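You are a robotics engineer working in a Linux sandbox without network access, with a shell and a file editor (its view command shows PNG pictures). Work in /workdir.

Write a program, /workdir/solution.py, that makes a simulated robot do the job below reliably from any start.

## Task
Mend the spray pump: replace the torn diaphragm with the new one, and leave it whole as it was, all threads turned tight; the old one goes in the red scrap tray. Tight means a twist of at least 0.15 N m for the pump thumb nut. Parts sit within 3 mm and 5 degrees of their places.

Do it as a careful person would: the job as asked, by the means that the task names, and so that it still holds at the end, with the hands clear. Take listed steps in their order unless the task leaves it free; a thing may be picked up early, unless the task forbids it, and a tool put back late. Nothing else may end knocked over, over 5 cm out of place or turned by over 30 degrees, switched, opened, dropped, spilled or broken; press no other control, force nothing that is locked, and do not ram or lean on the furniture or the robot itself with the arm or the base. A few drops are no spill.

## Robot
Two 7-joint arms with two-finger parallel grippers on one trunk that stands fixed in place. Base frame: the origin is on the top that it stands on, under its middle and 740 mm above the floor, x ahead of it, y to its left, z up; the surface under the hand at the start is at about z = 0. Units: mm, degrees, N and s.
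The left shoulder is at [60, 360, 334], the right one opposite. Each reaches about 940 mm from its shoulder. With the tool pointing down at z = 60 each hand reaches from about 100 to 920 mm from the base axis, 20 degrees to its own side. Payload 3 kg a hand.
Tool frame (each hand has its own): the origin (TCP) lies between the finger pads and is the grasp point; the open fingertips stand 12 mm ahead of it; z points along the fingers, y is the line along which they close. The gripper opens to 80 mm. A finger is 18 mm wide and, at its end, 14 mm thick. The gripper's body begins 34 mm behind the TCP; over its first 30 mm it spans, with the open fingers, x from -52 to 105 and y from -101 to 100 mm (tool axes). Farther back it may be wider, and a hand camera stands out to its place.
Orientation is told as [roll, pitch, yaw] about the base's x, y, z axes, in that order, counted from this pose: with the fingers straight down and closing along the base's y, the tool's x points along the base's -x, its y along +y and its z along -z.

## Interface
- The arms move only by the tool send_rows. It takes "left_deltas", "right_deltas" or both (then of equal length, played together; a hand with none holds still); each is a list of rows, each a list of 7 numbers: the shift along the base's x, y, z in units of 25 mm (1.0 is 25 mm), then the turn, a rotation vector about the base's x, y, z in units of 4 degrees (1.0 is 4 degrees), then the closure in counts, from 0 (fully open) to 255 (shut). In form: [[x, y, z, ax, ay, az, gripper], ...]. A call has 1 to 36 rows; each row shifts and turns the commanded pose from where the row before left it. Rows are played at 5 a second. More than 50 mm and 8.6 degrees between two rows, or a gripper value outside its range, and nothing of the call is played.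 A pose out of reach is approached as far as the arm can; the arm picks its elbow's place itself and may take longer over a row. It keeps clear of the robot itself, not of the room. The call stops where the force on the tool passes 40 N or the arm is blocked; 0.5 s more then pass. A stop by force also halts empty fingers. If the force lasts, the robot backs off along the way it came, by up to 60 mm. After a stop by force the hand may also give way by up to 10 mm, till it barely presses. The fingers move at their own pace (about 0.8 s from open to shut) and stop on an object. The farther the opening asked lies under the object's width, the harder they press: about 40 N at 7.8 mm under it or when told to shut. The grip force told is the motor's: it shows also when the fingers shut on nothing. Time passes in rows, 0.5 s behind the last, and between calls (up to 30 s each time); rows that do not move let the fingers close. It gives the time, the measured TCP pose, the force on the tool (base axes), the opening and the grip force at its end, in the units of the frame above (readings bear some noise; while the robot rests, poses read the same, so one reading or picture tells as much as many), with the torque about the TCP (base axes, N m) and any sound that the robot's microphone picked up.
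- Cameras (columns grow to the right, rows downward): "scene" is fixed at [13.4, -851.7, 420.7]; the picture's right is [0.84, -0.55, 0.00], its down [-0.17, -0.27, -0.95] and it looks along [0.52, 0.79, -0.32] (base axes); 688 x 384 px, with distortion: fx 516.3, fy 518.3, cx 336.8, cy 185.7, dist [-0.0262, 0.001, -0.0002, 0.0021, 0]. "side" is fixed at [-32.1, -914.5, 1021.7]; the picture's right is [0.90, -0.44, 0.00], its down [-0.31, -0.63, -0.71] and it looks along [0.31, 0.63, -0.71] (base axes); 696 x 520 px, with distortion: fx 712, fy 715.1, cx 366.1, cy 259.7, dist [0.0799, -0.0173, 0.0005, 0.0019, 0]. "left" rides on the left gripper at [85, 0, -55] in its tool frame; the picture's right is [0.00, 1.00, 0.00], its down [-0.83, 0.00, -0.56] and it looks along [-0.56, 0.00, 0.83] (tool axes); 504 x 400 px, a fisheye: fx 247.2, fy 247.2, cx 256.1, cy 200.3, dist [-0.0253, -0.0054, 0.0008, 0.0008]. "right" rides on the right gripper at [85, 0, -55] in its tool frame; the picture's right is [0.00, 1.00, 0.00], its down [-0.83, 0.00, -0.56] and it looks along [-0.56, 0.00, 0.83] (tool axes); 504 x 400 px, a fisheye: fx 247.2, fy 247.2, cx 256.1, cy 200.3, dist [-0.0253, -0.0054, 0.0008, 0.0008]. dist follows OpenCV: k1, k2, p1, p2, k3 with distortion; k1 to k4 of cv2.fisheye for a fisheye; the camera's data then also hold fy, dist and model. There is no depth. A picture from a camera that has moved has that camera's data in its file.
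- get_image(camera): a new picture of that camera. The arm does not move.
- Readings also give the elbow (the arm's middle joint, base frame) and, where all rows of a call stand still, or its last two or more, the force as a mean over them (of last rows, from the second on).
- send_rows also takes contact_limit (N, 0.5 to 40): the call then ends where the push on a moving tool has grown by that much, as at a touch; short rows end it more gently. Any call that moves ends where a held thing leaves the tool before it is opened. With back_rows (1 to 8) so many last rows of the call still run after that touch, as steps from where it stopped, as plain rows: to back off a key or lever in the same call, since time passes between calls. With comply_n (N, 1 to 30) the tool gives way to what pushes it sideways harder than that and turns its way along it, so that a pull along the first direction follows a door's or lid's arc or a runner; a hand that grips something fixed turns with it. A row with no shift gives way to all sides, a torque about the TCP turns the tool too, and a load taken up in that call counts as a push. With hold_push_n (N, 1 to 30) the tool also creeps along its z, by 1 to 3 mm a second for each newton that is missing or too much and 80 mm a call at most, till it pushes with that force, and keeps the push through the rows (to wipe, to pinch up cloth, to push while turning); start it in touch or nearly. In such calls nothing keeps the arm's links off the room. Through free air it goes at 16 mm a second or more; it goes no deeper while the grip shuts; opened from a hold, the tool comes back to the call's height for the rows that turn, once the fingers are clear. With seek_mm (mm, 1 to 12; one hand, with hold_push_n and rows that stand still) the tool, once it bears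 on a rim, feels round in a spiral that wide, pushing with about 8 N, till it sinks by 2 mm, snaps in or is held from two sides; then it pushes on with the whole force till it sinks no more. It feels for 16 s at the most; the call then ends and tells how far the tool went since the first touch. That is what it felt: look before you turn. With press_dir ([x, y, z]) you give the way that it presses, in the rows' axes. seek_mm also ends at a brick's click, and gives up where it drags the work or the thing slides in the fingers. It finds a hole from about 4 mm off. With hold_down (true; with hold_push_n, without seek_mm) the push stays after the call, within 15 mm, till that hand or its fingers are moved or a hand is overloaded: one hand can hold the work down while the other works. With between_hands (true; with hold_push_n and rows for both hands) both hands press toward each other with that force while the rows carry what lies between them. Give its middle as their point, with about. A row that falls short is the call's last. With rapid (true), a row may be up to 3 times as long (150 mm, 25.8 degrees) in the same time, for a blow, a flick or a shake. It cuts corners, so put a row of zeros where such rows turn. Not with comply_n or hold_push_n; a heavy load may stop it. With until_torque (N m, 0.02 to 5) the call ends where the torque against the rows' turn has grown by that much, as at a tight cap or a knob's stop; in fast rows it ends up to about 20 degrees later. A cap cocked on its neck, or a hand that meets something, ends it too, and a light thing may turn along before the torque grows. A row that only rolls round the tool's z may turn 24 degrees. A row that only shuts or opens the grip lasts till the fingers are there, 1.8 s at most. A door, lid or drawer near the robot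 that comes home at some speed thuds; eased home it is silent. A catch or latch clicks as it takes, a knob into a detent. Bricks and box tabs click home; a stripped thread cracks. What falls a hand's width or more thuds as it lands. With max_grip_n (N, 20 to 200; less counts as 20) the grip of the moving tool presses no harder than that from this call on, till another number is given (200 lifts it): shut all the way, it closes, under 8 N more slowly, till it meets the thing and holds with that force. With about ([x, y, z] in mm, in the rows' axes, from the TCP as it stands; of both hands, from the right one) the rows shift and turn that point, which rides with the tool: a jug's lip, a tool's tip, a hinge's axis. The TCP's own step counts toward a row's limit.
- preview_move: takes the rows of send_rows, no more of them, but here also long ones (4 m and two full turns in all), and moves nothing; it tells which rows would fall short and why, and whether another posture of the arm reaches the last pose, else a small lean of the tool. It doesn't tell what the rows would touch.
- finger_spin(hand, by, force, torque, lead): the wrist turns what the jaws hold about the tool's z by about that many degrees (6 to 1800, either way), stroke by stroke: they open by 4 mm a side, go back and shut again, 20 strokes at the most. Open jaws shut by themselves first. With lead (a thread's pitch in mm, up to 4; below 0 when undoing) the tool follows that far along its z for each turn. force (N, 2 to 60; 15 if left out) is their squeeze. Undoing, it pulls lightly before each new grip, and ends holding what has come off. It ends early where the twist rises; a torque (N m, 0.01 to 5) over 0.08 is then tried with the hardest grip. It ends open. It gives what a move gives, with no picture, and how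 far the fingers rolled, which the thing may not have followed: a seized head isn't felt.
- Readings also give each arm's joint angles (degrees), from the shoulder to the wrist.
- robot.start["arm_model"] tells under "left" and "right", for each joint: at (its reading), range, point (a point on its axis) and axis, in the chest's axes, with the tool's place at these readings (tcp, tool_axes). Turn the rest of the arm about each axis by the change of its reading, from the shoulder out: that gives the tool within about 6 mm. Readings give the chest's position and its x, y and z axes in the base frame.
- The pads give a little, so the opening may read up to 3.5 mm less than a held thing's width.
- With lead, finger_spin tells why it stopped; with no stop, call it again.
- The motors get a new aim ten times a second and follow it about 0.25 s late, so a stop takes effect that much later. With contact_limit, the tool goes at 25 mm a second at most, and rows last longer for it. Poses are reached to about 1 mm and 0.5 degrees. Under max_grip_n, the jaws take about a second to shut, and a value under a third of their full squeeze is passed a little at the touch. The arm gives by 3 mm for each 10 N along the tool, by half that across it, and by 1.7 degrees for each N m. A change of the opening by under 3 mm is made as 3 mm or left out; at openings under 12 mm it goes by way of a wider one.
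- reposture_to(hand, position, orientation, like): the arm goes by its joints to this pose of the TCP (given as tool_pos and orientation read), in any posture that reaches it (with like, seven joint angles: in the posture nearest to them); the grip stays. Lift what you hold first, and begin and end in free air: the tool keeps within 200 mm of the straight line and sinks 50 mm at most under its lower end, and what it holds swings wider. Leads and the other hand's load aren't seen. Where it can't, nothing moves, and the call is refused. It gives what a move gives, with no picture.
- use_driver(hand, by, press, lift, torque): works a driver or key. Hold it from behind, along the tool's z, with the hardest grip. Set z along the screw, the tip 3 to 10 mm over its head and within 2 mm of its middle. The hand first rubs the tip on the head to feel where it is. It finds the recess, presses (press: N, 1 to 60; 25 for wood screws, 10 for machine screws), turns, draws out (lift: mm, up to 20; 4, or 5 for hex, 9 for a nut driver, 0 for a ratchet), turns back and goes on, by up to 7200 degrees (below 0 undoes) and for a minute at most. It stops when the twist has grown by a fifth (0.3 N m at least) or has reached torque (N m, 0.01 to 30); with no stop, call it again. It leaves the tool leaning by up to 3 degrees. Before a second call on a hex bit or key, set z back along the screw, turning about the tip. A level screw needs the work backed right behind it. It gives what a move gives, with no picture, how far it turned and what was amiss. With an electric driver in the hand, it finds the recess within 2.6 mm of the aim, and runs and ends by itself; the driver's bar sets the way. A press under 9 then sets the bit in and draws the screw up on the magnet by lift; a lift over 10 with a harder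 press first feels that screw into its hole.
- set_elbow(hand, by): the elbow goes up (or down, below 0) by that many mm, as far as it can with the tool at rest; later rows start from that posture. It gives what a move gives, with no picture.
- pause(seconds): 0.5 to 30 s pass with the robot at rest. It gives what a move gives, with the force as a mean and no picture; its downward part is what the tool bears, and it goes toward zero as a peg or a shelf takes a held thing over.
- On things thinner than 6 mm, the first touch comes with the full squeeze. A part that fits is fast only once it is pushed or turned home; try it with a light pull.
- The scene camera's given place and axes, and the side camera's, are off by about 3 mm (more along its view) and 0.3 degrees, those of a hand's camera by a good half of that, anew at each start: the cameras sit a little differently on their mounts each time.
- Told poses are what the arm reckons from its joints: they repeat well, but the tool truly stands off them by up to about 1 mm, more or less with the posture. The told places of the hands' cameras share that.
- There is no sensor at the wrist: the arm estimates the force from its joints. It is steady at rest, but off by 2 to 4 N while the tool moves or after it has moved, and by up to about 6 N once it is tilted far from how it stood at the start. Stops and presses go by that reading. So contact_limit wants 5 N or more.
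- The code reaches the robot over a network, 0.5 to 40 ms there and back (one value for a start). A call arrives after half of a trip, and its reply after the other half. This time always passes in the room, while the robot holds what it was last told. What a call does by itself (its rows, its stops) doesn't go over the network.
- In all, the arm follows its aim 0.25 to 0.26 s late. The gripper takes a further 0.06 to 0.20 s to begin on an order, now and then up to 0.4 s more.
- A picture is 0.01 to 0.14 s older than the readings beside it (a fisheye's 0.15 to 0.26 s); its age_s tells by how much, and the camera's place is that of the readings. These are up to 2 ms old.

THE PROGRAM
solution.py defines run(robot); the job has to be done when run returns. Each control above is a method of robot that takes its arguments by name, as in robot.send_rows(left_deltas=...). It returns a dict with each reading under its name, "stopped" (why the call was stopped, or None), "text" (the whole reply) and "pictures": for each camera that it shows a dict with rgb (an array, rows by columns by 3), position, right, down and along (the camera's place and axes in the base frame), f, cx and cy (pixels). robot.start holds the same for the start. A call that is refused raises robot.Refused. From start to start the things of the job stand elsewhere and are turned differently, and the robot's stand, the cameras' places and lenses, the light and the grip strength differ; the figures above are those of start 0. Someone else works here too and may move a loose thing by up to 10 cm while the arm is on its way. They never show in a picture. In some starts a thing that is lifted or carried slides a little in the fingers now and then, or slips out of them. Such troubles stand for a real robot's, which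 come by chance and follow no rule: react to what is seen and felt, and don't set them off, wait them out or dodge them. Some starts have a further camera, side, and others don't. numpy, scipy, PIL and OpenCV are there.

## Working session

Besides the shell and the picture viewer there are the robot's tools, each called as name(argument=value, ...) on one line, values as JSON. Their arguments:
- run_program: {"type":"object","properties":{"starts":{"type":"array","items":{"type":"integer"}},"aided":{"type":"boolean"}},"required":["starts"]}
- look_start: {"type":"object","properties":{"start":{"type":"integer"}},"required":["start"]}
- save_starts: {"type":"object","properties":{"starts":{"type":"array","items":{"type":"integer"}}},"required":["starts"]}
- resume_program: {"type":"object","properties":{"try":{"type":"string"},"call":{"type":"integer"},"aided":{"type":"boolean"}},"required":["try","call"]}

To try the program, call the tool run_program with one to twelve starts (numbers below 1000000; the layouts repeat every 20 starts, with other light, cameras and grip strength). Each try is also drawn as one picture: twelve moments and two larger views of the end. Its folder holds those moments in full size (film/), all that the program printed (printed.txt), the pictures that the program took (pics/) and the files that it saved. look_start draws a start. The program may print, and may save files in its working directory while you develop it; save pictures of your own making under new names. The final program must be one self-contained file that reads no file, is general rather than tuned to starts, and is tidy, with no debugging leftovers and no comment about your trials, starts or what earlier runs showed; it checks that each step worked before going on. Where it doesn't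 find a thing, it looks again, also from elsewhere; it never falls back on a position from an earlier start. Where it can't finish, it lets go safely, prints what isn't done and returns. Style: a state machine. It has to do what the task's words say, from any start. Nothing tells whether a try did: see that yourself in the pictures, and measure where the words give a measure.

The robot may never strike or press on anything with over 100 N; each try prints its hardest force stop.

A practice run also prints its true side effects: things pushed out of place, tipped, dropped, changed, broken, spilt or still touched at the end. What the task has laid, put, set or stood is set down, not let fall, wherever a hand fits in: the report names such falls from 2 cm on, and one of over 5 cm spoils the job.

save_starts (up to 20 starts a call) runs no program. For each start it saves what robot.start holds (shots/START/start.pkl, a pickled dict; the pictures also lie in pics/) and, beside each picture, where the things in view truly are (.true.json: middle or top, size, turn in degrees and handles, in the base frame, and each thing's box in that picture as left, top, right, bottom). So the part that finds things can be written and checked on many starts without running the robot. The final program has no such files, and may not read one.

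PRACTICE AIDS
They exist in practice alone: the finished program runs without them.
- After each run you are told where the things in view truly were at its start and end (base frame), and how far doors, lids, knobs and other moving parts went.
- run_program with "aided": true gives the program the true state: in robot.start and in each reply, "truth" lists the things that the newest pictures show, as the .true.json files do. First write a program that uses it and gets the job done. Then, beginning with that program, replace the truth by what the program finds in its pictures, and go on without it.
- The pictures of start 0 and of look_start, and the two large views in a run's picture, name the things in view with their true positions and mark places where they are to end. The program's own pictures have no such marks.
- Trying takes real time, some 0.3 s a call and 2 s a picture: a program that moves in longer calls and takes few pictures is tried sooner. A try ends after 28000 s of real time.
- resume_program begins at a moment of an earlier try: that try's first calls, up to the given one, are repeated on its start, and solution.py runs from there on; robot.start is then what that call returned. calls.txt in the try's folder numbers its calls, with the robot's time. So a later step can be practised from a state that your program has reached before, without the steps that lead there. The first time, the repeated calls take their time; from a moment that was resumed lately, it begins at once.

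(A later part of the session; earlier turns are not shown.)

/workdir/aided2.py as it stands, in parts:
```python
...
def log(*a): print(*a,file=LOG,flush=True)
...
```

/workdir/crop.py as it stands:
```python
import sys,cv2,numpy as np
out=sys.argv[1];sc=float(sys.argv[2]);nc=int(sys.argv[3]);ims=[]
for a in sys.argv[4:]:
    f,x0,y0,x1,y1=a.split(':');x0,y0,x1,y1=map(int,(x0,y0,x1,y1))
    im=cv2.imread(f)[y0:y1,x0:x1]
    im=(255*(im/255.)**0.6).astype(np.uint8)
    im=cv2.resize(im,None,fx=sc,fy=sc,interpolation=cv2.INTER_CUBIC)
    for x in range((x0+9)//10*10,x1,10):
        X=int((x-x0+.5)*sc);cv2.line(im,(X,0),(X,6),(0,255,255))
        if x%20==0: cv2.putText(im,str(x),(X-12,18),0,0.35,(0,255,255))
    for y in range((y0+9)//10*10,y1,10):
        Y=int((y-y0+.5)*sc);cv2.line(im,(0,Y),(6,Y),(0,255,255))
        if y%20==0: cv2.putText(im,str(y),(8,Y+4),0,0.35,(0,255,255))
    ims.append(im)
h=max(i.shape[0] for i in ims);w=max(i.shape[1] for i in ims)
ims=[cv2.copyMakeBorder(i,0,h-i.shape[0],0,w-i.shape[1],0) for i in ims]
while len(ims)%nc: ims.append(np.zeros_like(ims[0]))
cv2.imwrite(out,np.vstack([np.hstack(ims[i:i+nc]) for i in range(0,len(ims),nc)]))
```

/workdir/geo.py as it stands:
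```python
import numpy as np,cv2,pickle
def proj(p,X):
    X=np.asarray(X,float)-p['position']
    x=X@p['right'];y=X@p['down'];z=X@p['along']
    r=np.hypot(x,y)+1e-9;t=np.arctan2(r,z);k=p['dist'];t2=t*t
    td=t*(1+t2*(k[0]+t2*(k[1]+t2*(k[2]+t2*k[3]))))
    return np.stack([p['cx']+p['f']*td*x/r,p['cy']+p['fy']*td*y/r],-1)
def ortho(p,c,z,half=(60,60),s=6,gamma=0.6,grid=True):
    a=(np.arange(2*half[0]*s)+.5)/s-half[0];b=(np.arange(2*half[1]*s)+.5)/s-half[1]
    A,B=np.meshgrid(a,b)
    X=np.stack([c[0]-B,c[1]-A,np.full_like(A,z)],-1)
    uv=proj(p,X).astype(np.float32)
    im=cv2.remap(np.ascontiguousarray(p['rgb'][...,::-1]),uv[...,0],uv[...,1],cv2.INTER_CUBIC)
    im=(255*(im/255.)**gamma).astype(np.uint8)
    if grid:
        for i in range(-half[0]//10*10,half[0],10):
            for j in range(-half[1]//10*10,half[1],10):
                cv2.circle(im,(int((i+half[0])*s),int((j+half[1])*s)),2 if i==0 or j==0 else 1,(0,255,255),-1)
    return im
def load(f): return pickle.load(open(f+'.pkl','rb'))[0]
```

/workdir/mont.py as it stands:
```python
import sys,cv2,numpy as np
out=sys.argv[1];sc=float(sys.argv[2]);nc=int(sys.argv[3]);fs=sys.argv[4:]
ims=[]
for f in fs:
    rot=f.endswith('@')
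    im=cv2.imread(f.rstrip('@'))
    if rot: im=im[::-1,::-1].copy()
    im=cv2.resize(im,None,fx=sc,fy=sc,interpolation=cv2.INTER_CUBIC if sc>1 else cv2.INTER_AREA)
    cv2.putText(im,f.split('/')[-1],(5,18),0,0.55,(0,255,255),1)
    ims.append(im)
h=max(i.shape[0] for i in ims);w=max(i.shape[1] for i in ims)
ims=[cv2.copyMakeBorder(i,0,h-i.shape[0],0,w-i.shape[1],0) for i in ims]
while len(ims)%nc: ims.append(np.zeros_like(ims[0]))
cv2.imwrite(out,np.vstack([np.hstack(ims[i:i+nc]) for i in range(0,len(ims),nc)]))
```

run_program(starts=[22,25,27,30,36], aided=true)

```text
start 22: the program ran to its end; ended at 278 s after 187 calls; force stops 0; side effects: none; picture: runs/013_start22/film.png
truly, at the start (base frame, mm): new diaphragm middle [213.0, -217.0, 7.0], turned 85.0 degrees; valve plate middle [330.0, 0.0, 51.0], turned -90.0 degrees; pump head middle [337.0, 0.0, 67.0], turned -90.0 degrees; pump thumb nut middle [330.0, 38.0, 76.0], turned -90.0 degrees; pump thumb nut middle [330.0, -38.0, 76.0], turned -90.0 degrees; torn diaphragm middle [330.0, 0.0, 48.0], turned -90.0 degrees; red scrap tray top [350.0, 380.0, 4.0], turned -90.0 degrees; pump leaflet middle [697.0, 55.0, 133.0], turned -86.0 degrees; scrap tray middle [350.0, 380.0, 11.0], turned -90.0 degrees
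truly, at the end (base frame, mm): new diaphragm middle [305.0, -187.0, 7.0], turned 99.0 degrees; valve plate middle [290.0, 220.0, 6.0], turned -90.0 degrees; pump head middle [382.0, 219.0, 10.0], turned -90.0 degrees; pump thumb nut middle [295.0, 124.0, 14.0], turned 23.0 degrees; pump thumb nut middle [350.0, 125.0, 14.0], turned 36.0 degrees; torn diaphragm middle [371.0, 361.0, 11.0], turned -82.0 degrees; red scrap tray top [350.0, 380.0, 4.0], turned -90.0 degrees
ENDED lost

start 25: the program ran to its end; ended at 543 s after 351 calls; force stops 0; side effects: none; picture: runs/013_start25/film.png
truly, at the start (base frame, mm): new diaphragm middle [264.0, -322.0, 7.0], turned -71.0 degrees; valve plate middle [330.0, -100.0, 51.0], turned -90.0 degrees; pump head middle [337.0, -100.0, 67.0], turned -90.0 degrees; pump thumb nut middle [330.0, -62.0, 76.0], turned -90.0 degrees; pump thumb nut middle [330.0, -138.0, 76.0], turned -90.0 degrees; torn diaphragm middle [330.0, -100.0, 48.0], turned -90.0 degrees; red scrap tray top [350.0, 280.0, 4.0], turned -90.0 degrees; pump leaflet middle [609.0, -45.0, 133.0], turned -92.0 degrees
truly, at the end (base frame, mm): new diaphragm middle [330.0, -101.0, 48.0], turned -90.0 degrees; valve plate middle [330.0, -100.0, 51.0], turned -90.0 degrees; pump head middle [336.0, -100.0, 67.0], turned -90.0 degrees; pump thumb nut middle [330.0, -62.0, 76.0], turned -127.0 degrees; pump thumb nut middle [408.0, -231.0, 10.0], turned -61.0 degrees; torn diaphragm middle [370.0, 260.0, 11.0], turned -90.0 degrees; red scrap tray top [350.0, 280.0, 4.0], turned -90.0 degrees; pump leaflet middle [609.0, -45.0, 133.0], turned -92.0 degrees

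start 27: the program ran to its end; ended at 227 s after 148 calls; force stops 0; side effects: none; picture: runs/013_start27/film.png
truly, at the start (base frame, mm): new diaphragm middle [295.0, -321.0, 7.0], turned 141.0 degrees; valve plate middle [230.0, -100.0, 51.0], turned -90.0 degrees; pump head middle [237.0, -100.0, 67.0], turned -90.0 degrees; pump thumb nut middle [230.0, -62.0, 76.0], turned -90.0 degrees; pump thumb nut middle [230.0, -138.0, 76.0], turned -90.0 degrees; torn diaphragm middle [230.0, -100.0, 48.0], turned -90.0 degrees; red scrap tray top [250.0, 280.0, 4.0], turned -90.0 degrees; pump leaflet middle [543.0, 3.0, 133.0], turned -92.0 degrees
truly, at the end (base frame, mm): new diaphragm middle [295.0, -321.0, 7.0], turned 141.0 degrees; valve plate middle [230.0, -100.0, 51.0], turned -90.0 degrees; pump head middle [332.0, 100.0, 10.0], turned -90.0 degrees; pump thumb nut middle [195.0, 25.0, 14.0], turned 79.0 degrees; pump thumb nut middle [251.0, 25.0, 14.0], turned 53.0 degrees; torn diaphragm middle [230.0, -100.0, 49.0], turned -90.0 degrees; red scrap tray top [250.0, 280.0, 4.0], turned -90.0 degrees; pump leaflet middle [543.0, 3.0, 133.0], turned -92.0 degrees; scrap tray middle [250.0, 280.0, 11.0], turned -90.0 degrees
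ENDED lost

start 30: the program ran to its end; ended at 213 s after 134 calls; force stops 0; side effects: none; picture: runs/013_start30/film.png
truly, at the start (base frame, mm): new diaphragm middle [261.0, -253.0, 7.0], turned 69.0 degrees; valve plate middle [330.0, -100.0, 51.0], turned -90.0 degrees; pump head middle [337.0, -100.0, 67.0], turned -90.0 degrees; pump thumb nut middle [330.0, -62.0, 76.0], turned -90.0 degrees; pump thumb nut middle [330.0, -138.0, 76.0], turned -90.0 degrees; torn diaphragm middle [330.0, -100.0, 48.0], turned -90.0 degrees; red scrap tray top [350.0, 280.0, 4.0], turned -90.0 degrees; pump leaflet middle [646.0, -200.0, 133.0], turned -97.0 degrees
truly, at the end (base frame, mm): new diaphragm middle [261.0, -253.0, 7.0], turned 69.0 degrees; valve plate middle [330.0, -100.0, 51.0], turned -90.0 degrees; pump head middle [347.0, 16.0, 11.0], turned -42.0 degrees; pump thumb nut middle [267.0, 17.0, 9.0], turned 81.0 degrees; pump thumb nut middle [348.0, 56.0, 9.0], turned -150.0 degrees; torn diaphragm middle [330.0, -100.0, 49.0], turned -90.0 degrees; red scrap tray top [350.0, 280.0, 4.0], turned -90.0 degrees; scrap tray middle [350.0, 280.0, 11.0], turned -90.0 degrees; pump leaflet middle [646.0, -200.0, 133.0], turned -97.0 degrees
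ENDED lost

start 36: the program ran to its end; ended at 230 s after 152 calls; force stops 0; side effects: none; picture: runs/013_start36/film.png
truly, at the start (base frame, mm): new diaphragm middle [402.0, -250.0, 7.0], turned -148.0 degrees; valve plate middle [280.0, -150.0, 51.0], turned -90.0 degrees; pump head middle [287.0, -150.0, 67.0], turned -90.0 degrees; pump thumb nut middle [280.0, -112.0, 76.0], turned -90.0 degrees; pump thumb nut middle [280.0, -188.0, 76.0], turned -90.0 degrees; torn diaphragm middle [280.0, -150.0, 48.0], turned -90.0 degrees; red scrap tray top [300.0, 230.0, 4.0], turned -90.0 degrees; pump leaflet middle [588.0, -193.0, 133.0], turned -92.0 degrees
truly, at the end (base frame, mm): new diaphragm middle [402.0, -250.0, 7.0], turned -148.0 degrees; valve plate middle [280.0, -150.0, 51.0], turned -90.0 degrees; pump head middle [382.0, 50.0, 10.0], turned -89.0 degrees; pump thumb nut middle [245.0, -24.0, 14.0], turned 79.0 degrees; pump thumb nut middle [300.0, -25.0, 14.0], turned 52.0 degrees; torn diaphragm middle [281.0, -150.0, 49.0], turned -90.0 degrees; red scrap tray top [300.0, 230.0, 4.0], turned -90.0 degrees; scrap tray middle [300.0, 230.0, 11.0], turned -90.0 degrees; pump leaflet middle [588.0, -193.0, 133.0], turned -92.0 degrees
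ENDED lost
```

```bash
cd /workdir/runs; for s in 22 25 27 30 36; do echo == $s; grep -E "held|MOVED|!!|spin" 013_start$s/log.txt | sed 's/pump thumb //' | cut -c1-170 | tail -n 9; grep MOVED 013_start$s/printed.txt | cut -c1-300; done
```

```text
== 22
   held valv_grip valve plate 223.9 [ 0.  0. -8.] yaw 0 tilt 0 op 53.2
   held valv_up valve plate 226.1 [-0. -0. -8.] yaw 0 tilt 0 op 53.2
   held valv_dn valve plate 233.4 [ 0. -1. -8.] yaw 0 tilt 0 op 53.2
   held torn_grip torn diaphragm 247.6 [ -0.   0. -10.] yaw 0 tilt 0 op 14.6
   held torn_up torn diaphragm 249.9 [  0.   0. -10.] yaw 0 tilt 0 op 14.6
   held torn_dn torn diaphragm 255.8 [  0.   1. -12.] yaw 7 tilt 3 op 14.6
   !! 270.7 [ 223.2 -206.4  144.9] ['left hand out of reach, approached as far as the arm can: row 7 (row 7: the arm would meet the other arm; short by 18.0 mm and 4.0 de
   held new _grip new diaphragm 276.6 [ 92.  30. -10.] yaw -166 tilt 0 op 0.0
   !! 278.3 [ 213.3 -217.2   78.3] ['left hand out of reach, approached as far as the arm can: row 3 (row 3: the arm would meet the other arm; short by 16.0 mm and 0.0 de
== 25
   spin 410.5 ['fingers rolled: 256.0', 'stopped: the twist at the wrist rose to the torque asked for'] -123.0
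   spin 426.2 ['fingers rolled: 11.0', 'stopped: the twist at the wrist rose to the torque asked for'] -124.0
   spin 439.8 ['fingers rolled: 11.0', 'stopped: the twist at the wrist rose to the torque asked for'] -127.0
   held nutup nut 451.3 [ -0.   0. -10.] yaw 141 tilt 0 op 20.7
   held nutabove nut 456.1 [-9. -2. -8.] yaw 149 tilt 47 op 19.7
   held nutsnug nut 524.1 [  0.  76. -16.] yaw -125 tilt 0 op 30.9
   spin 527.0 ['fingers rolled: 0.0', 'stopped: the jaws are shut, and hold nothing'] -127.0
   spin 531.9 ['fingers rolled: 0.0', 'stopped: the jaws are shut, and hold nothing'] -127.0
   spin 536.7 ['fingers rolled: 0.0', 'stopped: the jaws are shut, and hold nothing'] -127.0
== 27
   held nutdn0 nut 101.1 [  0.   0. -10.] yaw 169 tilt 0 op 20.5
   held nutup1 nut 189.2 [  0.   0. -11.] yaw 143 tilt 0 op 21.1
   held nutdn1 nut 192.9 [  1.  -0. -11.] yaw 143 tilt 0 op 21.1
   held pump_grip pump head 204.4 [ 6. 25. -4.] yaw 0 tilt 0 op 53.0
   held pump_up pump head 206.1 [ 6. 26. -4.] yaw 0 tilt 0 op 53.0
   held pump_dn pump head 211.2 [ 7. 25. -4.] yaw 0 tilt 0 op 53.0
   held valv_grip valve plate 224.4 [ 0. -0. -8.] yaw 0 tilt 0 op 53.3
   !! 225.8 [230.5 -99.8  79.9] ['stopped in row 5 (left hand): the held thing left the tool; the commanded pose is now the measured one']
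   held valv_up valve plate 225.8 [ -0.  -0. -29.] yaw 0 tilt 0 op 0.0
== 30
   held nutup0 nut 107.3 [ -1.   2. -10.] yaw -41 tilt 1 op 20.9
   held nutdn0 nut 110.2 [ -1.   3. -10.] yaw -41 tilt 0 op 20.9
   held nutup1 nut 189.6 [ -1.   2. -12.] yaw -97 tilt 0 op 20.9
   held nutdn1 nut 193.3 [ -1.   2. -11.] yaw -98 tilt 0 op 20.9
   held pump_grip pump head 205.0 [ 6. 25. -4.] yaw 0 tilt 0 op 52.8
   held pump_up pump head 206.6 [ 6. 26. -4.] yaw 0 tilt 0 op 52.8
   !! 208.6 [330.1  24.3  95. ] ['stopped in row 8 (left hand): the held thing left the tool; the commanded pose is now the measured one']
   held pump_dn pump head 211.1 [-28. -79. -17.] yaw 48 tilt 2 op 0.0
== 36
   held nutup1 nut 187.2 [  0.   0. -11.] yaw 142 tilt 0 op 21.1
   held nutdn1 nut 190.8 [  1.  -0. -10.] yaw 142 tilt 0 op 21.1
   held pump_grip pump head 202.1 [ 7. 25. -4.] yaw 0 tilt 0 op 52.8
   held pump_up pump head 203.8 [ 6. 25. -4.] yaw 0 tilt 0 op 52.8
   held pump_dn pump head 209.0 [ 6. 25. -4.] yaw 0 tilt 0 op 52.8
   held valv_grip valve plate 222.5 [ 0.  0. -8.] yaw 0 tilt 0 op 53.0
   held valv_up valve plate 224.6 [  0.  -1. -29.] yaw 0 tilt 8 op 54.2
   !! 225.1 [ 279.7 -144.2   95.8] ['stopped in row 1 (left hand): the held thing left the tool; the commanded pose is now the measured one']
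   held valv_dn valve plate 228.5 [ -10. -200.   23.] yaw 0 tilt 0 op 0.0
```

```bash
cd /workdir/runs && python3 ../mont.py ../v/m.png 0.8 4 013_start27/*valv_grip.png 013_start27/*valv_up.png 013_start36/*valv_up.png 013_start36/*valv_dn.png 013_start30/*nutup0.png 013_start30/*pump_up.png 013_start30/*pump_dn.png 013_start30/*lost.png 013_start22/*torn_dn.png 013_start22/*new\ _far.png 013_start22/*new\ _hover.png 013_start22/*lost.png; grep -n -A3 "grip valve" 013_start27/log.txt 013_start36/log.txt | cut -c1-250; head -12 013_start30/log.txt | cut -c1-250
```

```text
013_start27/log.txt:16:grip valve plate t 224.4 [229.9, -99.7, 59.0] [0.1, -0.1, -89.8] F [-0.8, 0.7, 1.0] Tz 0.14 op 53.3 gf 37.4
013_start27/log.txt:17:   held valv_grip valve plate 224.4 [ 0. -0. -8.] yaw 0 tilt 0 op 53.3
013_start27/log.txt-18-   !! 225.8 [230.5 -99.8  79.9] ['stopped in row 5 (left hand): the held thing left the tool; the commanded pose is now the measured one']
013_start27/log.txt-19-   held valv_up valve plate 225.8 [ -0.  -0. -29.] yaw 0 tilt 0 op 0.0
--
013_start36/log.txt:16:grip valve plate t 222.5 [280.5, -150.0, 58.6] [-0.1, 0.1, -89.8] F [0.4, 0.2, 0.5] Tz 0.06 op 53.0 gf 42.4
013_start36/log.txt:17:   held valv_grip valve plate 222.5 [ 0.  0. -8.] yaw 0 tilt 0 op 53.0
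013_start36/log.txt-18-   held valv_up valve plate 224.6 [  0.  -1. -29.] yaw 0 tilt 8 op 54.2
013_start36/log.txt-19-   !! 225.1 [ 279.7 -144.2   95.8] ['stopped in row 1 (left hand): the held thing left the tool; the commanded pose is now the measured one']
013_start36/log.txt-20-   held valv_dn valve plate 228.5 [ -10. -200.   23.] yaw 0 tilt 0 op 0.0
pull 8 t 85.9 [331.2, -62.5, 92.7] [-0.1, -0.1, 17.8] F [1.3, -4.0, 0.8] Tz 0.04 op 19.8 gf 37.9
pull 9 t 95.2 [329.8, -62.6, 91.5] [0.0, 0.0, 17.8] F [-0.8, -0.8, 1.7] Tz 0.26 op 20.7 gf 37.9
pull 10 t 104.8 [330.7, -61.9, 102.2] [0.1, 0.1, 17.6] F [-0.9, 0.7, 1.0] Tz 0.01 op 20.9 gf 38.4
   held nutup0 pump thumb nut 107.3 [ -1.   2. -10.] yaw -41 tilt 1 op 20.9
   held nutdn0 pump thumb nut 110.2 [ -1.   3. -10.] yaw -41 tilt 0 op 20.9
set t 112.5 [295.2, 25.1, 23.8] [0.2, 0.1, -89.8] F [-0.3, 1.3, 1.2] Tz 0.18 op 20.9 gf 38.5
pull 8 t 187.1 [330.5, -137.8, 102.0] [-0.2, 0.0, 13.4] F [-1.3, -0.9, -0.9] Tz -0.03 op 20.9 gf 38.1
   held nutup1 pump thumb nut 189.6 [ -1.   2. -12.] yaw -97 tilt 0 op 20.9
   held nutdn1 pump thumb nut 193.3 [ -1.   2. -11.] yaw -98 tilt 0 op 20.9
set t 195.5 [349.5, 25.0, 24.7] [0.1, 0.2, -90.0] F [-0.2, -0.6, 1.1] Tz 0.25 op 20.9 gf 37.9
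grip pump head t 205.0 [330.4, -125.0, 70.7] [0.1, 0.1, -90.0] F [-0.4, -0.7, -0.2] Tz 0.32 op 52.8 gf 37.7
   held pump_grip pump head 205.0 [ 6. 25. -4.] yaw 0 tilt 0 op 52.8
```

View /workdir/v/m.png

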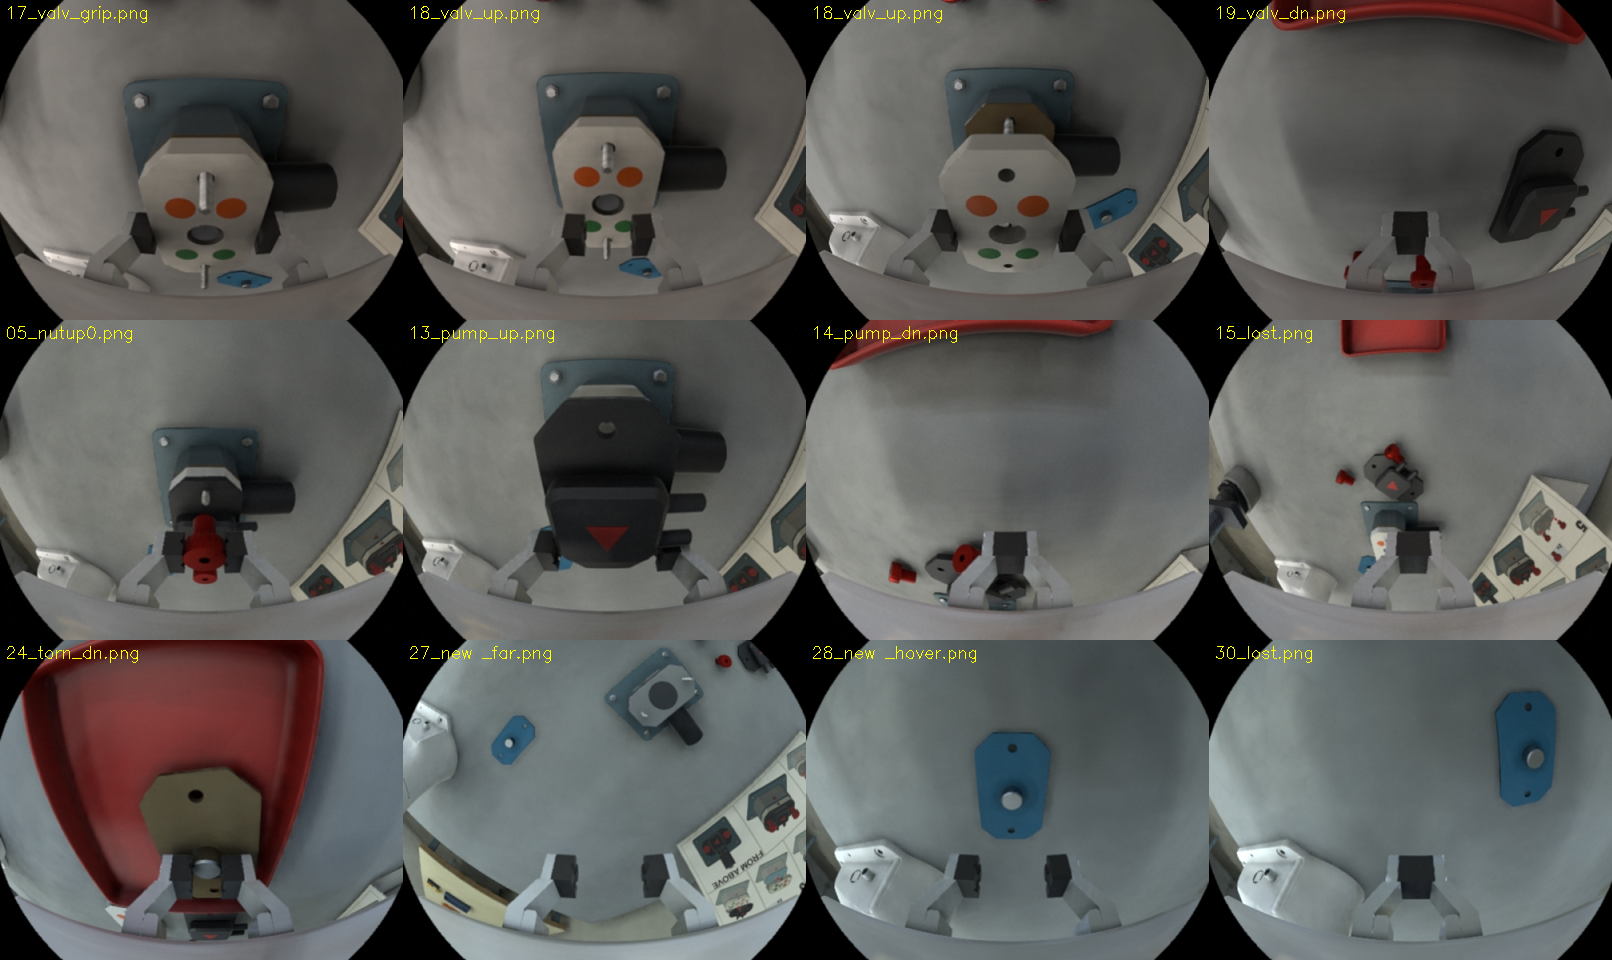

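```bash
cd /workdir/runs/013_start25 && ls *.png | tr '\n' ' '; python3 ../../crop.py ../../v/c.png 3.2 3 03_cal90.png:170:30:390:260 02_cal0.png:150:50:370:240 04_cal180.png:150:0:370:220 ../012_start1/49_nutup.png:170:190:340:350 ../012_start1/48_nuthover.png:170:90:340:250 ../012_start1/42_pump_hover.png:170:50:340:230
```

```text
01_over.png 02_cal0.png 03_cal90.png 04_cal180.png 05_nutup0.png 06_nutdn0.png 07_nutparked0.png 08_nutup1.png 09_nutdn1.png 10_nutparked1.png 11_pump_on.png 12_pump_grip.png 13_pump_up.png 14_pump_dn.png 15_pump_parked.png 16_valv_on.png 17_valv_grip.png 18_valv_up.png 19_valv_dn.png 20_valv_parked.png 21_torn_on.png 22_torn_grip.png 23_torn_up.png 24_torn_dn.png 25_torn_parked.png 26_bare.png 27_new _far.png 28_new _hover.png 29_new _grip.png 30_new _up.png 31_new _above.png 32_new _in.png 33_new _done.png 34_valv_far.png 35_valv_hover.png 36_valv_grip.png 37_valv_up.png 38_valv_above.png 39_valv_in.png 40_valv_done.png 41_pump_far.png 42_pump_hover.png 43_pump_grip.png 44_pump_up.png 45_pump_above.png 46_pump_in.png 47_pump_done.png 48_nuthover.png 49_nutup.png 50_nutabove.png 51_nutsnug.png 52_spun.png 53_spun.png 54_spun.png 55_nuthover.png 56_nutup.png 57_nutabove.png 58_nutsnug.png 59_spun.png 60_spun.png 61_spun.png 62_final.png film.png 
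```

View /workdir/v/c.png

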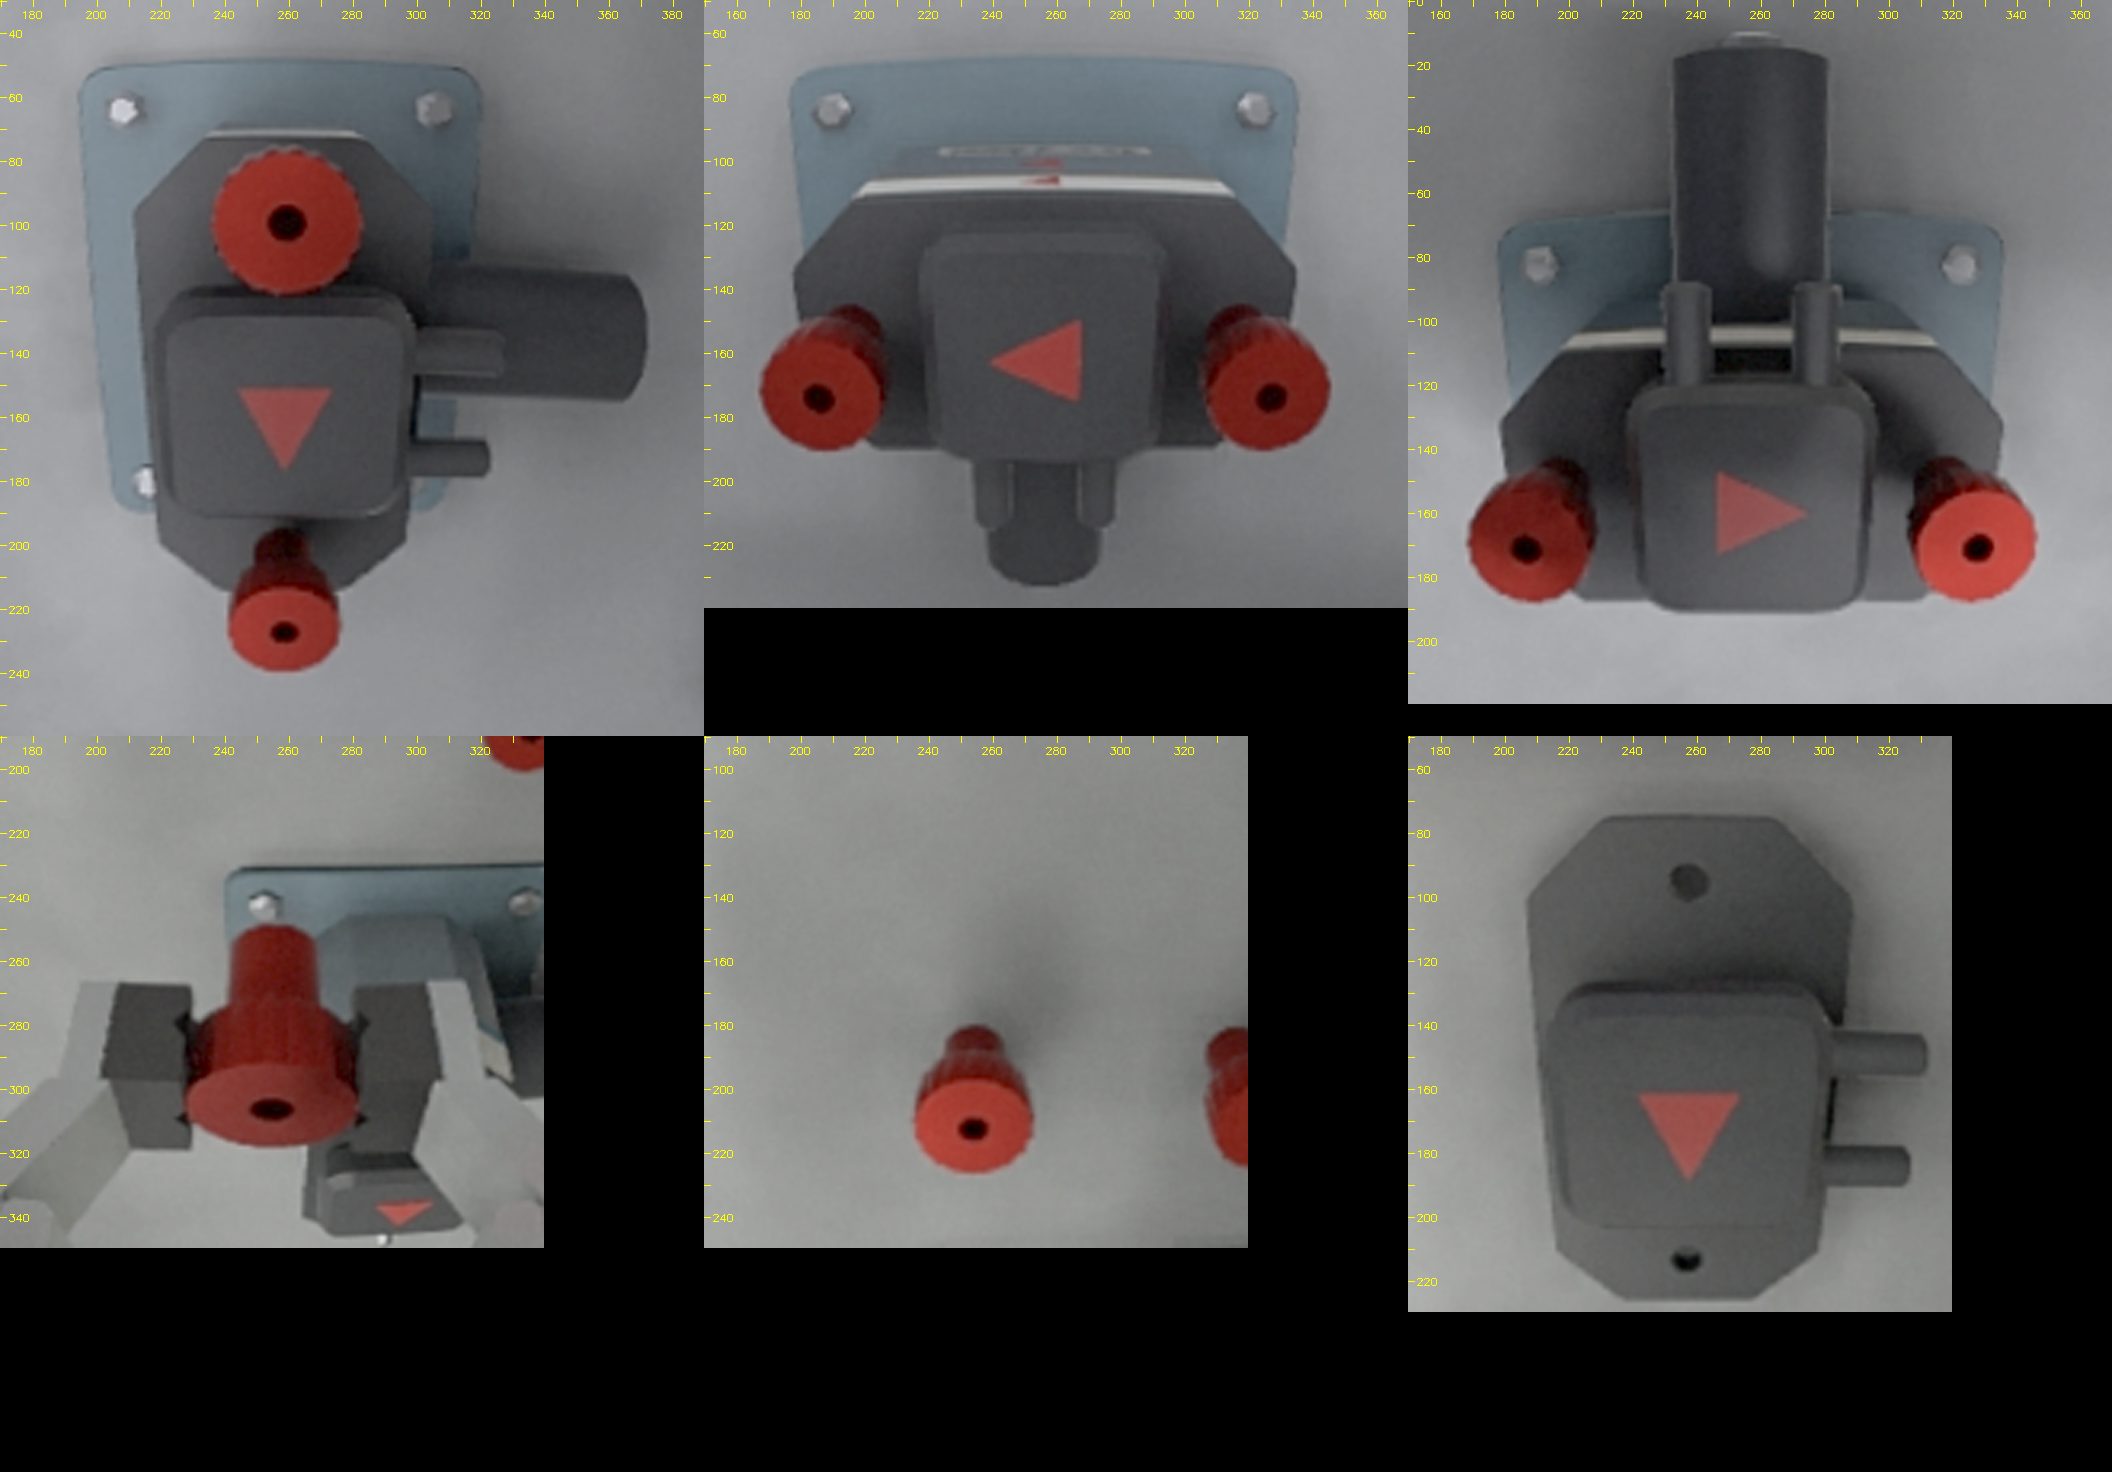

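```bash
cd /workdir && cat > cols.py <<'E'
import numpy as np,pickle,glob,cv2
from geo import proj
np.set_printoptions(precision=2,suppress=True,linewidth=200)
def rz(a): a=np.radians(a);return np.array([[np.cos(a),-np.sin(a),0],[np.sin(a),np.cos(a),0],[0,0,1]])
def samp(p,X):
    uv=np.round(proj(p,X)).astype(int);return np.median(p['rgb'][uv[:,1],uv[:,0]].astype(float),0)
for run in ['012_start1']+['013_start%d'%s for s in (22,25,27,30,36)]:
    L=lambda t:(pickle.load(open(g[0],'rb')) if (g:=sorted(glob.glob('runs/%s/*%s.pkl'%(run,t)))) else None)
    tabs=[]
    for f in sorted(glob.glob('runs/%s/*.pkl'%run)):
        im=pickle.load(open(f,'rb'))[0]['rgb'][20:260,90:420].reshape(-1,3).astype(float)+1
        tabs.append([np.median(im[:,0]/im[:,1]),np.median(im[:,2]/im[:,1]),np.median(im[:,1])])
    tabs=np.array(tabs);print(run,'table',tabs[0],'pct',np.percentile(tabs,[10,50,90],axis=0).T.ravel())
    wb=np.array([tabs[0,0],1,tabs[0,1]])
    tr=L('over')[4];P=np.array([t for t in tr if t['name']=='valve plate'][0]['centre'],float)*[1,1,0]
    W=lambda pts:np.array(pts,float)@rz(-90).T+P
    def rep(n,d,X):
        if d is None: return
        p=d[0];c=samp(p,X)/wb;lv=np.median(p['rgb'][20:260,90:420,1]);print('  %s %s L%.2f'%(n,np.log(c[[0,2]]/c[1]),c.mean()/lv),end=';')
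    rep('nut',L('cal90'),W([[-38,7,90],[-38,-7,90],[-45,0,90]]));rep('shank',L('cal90'),W([[32,0,70],[32,1,72]]));rep('arrow',L('cal90'),W([[-2,0,77],[-3,2,77]]))
    rep('head',L('cal90'),W([[-12,12,77],[12,-12,77],[-35,20,63]]));rep('base',L('cal90'),W([[-55,0,5],[-55,10,5],[-55,-10,5]]));print()
    rep('white',L('valv_on'),W([[0,18,57],[0,-18,57],[-35,15,57]]));rep('orange',L('valv_on'),W([[-21,11,57],[-21,-11,57]]));rep('green',L('valv_on'),W([[21,11,57],[21,-11,57]]));rep('torn',L('torn_on'),W([[-21,11,45],[-21,-11,45],[0,20,45]]));rep('body',L('bare'),W([[-30,15,42],[-30,-15,42]]));print()
    t=[t for t in tr if t['name']=='new diaphragm'][0];rep('new',L('over'),np.array([[25,12,-4],[-25,12,-4],[25,-12,-4]])@rz(t['yaw']).T+t['centre'])
    t=[t for t in tr if t['name']=='red scrap tray'][0];rep('tray',L('over'),np.array([[25,12,0],[-25,12,0],[25,-12,0]])+t['top'])
    t=[t for t in tr if t['name']=='pump leaflet'][0];rep('leaf',L('over'),np.array([[u,-93,-128] for u in range(-150,150,10)])@rz(t['yaw']).T+t['centre']);print()
E
python3 cols.py
```

```text
012_start1 table [  0.98   0.97 114.  ] pct [  0.98   0.98   0.99   0.97   0.97   0.97  65.    94.   113.1 ]
  nut [ 1.85 -0.41] L0.50;  shank [1.89 0.03] L0.03;  arrow [ 1.08 -0.06] L0.64;  head [0.02 0.03] L0.38;  base [-0.16  0.07] L0.72;
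  white [ 0.02 -0.03] L1.27;  orange [ 0.8  -0.76] L0.73;  green [-0.64 -0.51] L0.54;  torn [ 0.16 -0.31] L0.64;  body [-0.01  0.02] L1.14;
  new [-0.63  0.25] L0.79;  tray [ 1.27 -0.08] L0.65;  leaf [ 0.03 -0.06] L1.19;
013_start22 table [  0.91   1.01 110.  ] pct [  0.91   0.91   0.91   1.     1.01   1.03  64.    98.5  110.1 ]
  nut [ 1.77 -0.41] L0.43;  shank [ 1.95 -0.23] L0.07;  arrow [ 1.2  -0.06] L0.61;  head [-0.02  0.04] L0.35;  base [-0.16  0.08] L0.57;
  white [ 0.03 -0.03] L1.39;  orange [ 0.8  -0.69] L0.75;  green [-0.66 -0.55] L0.59;  torn [ 0.18 -0.3 ] L0.61;  body [-0.01  0.01] L1.01;
  new [-0.6   0.24] L0.76;  tray [1.06 0.07] L0.74;  leaf [ 0.03 -0.07] L1.19;
013_start25 table [  0.98   1.03 106.  ] pct [  0.98   0.99   1.     1.03   1.03   1.04  65.3   96.   108.  ]
  nut [ 1.83 -0.41] L0.46;  shank [ 2.5  -0.73] L0.05;  arrow [ 1.11 -0.08] L0.59;  head [0.05 0.06] L0.35;  base [-0.15  0.07] L0.69;
  white [ 0.02 -0.05] L1.20;  orange [ 0.78 -0.64] L0.71;  green [-0.58 -0.5 ] L0.52;  torn [ 0.16 -0.34] L0.58;  body [-0.01  0.01] L1.10;
  new [-0.66  0.26] L0.80;  tray [ 1.2  -0.06] L0.67;  leaf [ 0.04 -0.06] L1.18;
013_start27 table [ 1.04  0.95 97.  ] pct [ 1.03  1.04  1.04  0.95  0.96  0.96 66.6  89.   95.4 ]
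  nut [ 1.84 -0.42] L0.45;  shank [ 2.02 -0.17] L0.08;  arrow [ 1.37 -0.14] L0.58;  head [-0.01  0.05] L0.35;  base [-0.17  0.08] L0.70;
  white [ 0.02 -0.04] L1.31;  orange [ 0.81 -0.85] L0.77;  green [-0.78 -0.62] L0.52;
  new [-0.66  0.26] L0.69;  tray [ 1.31 -0.06] L0.59;  leaf [ 0.03 -0.06] L1.29;
013_start30 table [  0.98   0.96 122.  ] pct [  0.98   0.98   0.98   0.96   0.96   0.97  80.2   97.   112.4 ]
  nut [ 1.8  -0.37] L0.51;  shank [2.41 0.33] L0.06;  arrow [ 1.07 -0.07] L0.69;  head [0.02 0.04] L0.41;  base [-0.17  0.09] L0.75;

  new [-0.56  0.25] L0.77;  tray [1.11 0.02] L0.71;  leaf [ 0.02 -0.06] L1.17;
013_start36 table [ 1.    0.97 94.  ] pct [ 1.    1.    1.    0.97  0.97  0.97 66.6  90.5  98.2 ]
  nut [ 1.72 -0.52] L0.50;  shank [ 1.97 -0.38] L0.10;  arrow [ 0.97 -0.07] L0.74;  head [0.   0.03] L0.42;  base [-0.16  0.07] L0.74;
  white [ 0.02 -0.05] L1.36;  orange [ 0.81 -0.81] L0.80;  green [-0.66 -0.54] L0.54;
  new [-0.67  0.25] L0.74;  tray [ 1.14 -0.07] L0.78;  leaf [ 0.04 -0.08] L1.26;
```

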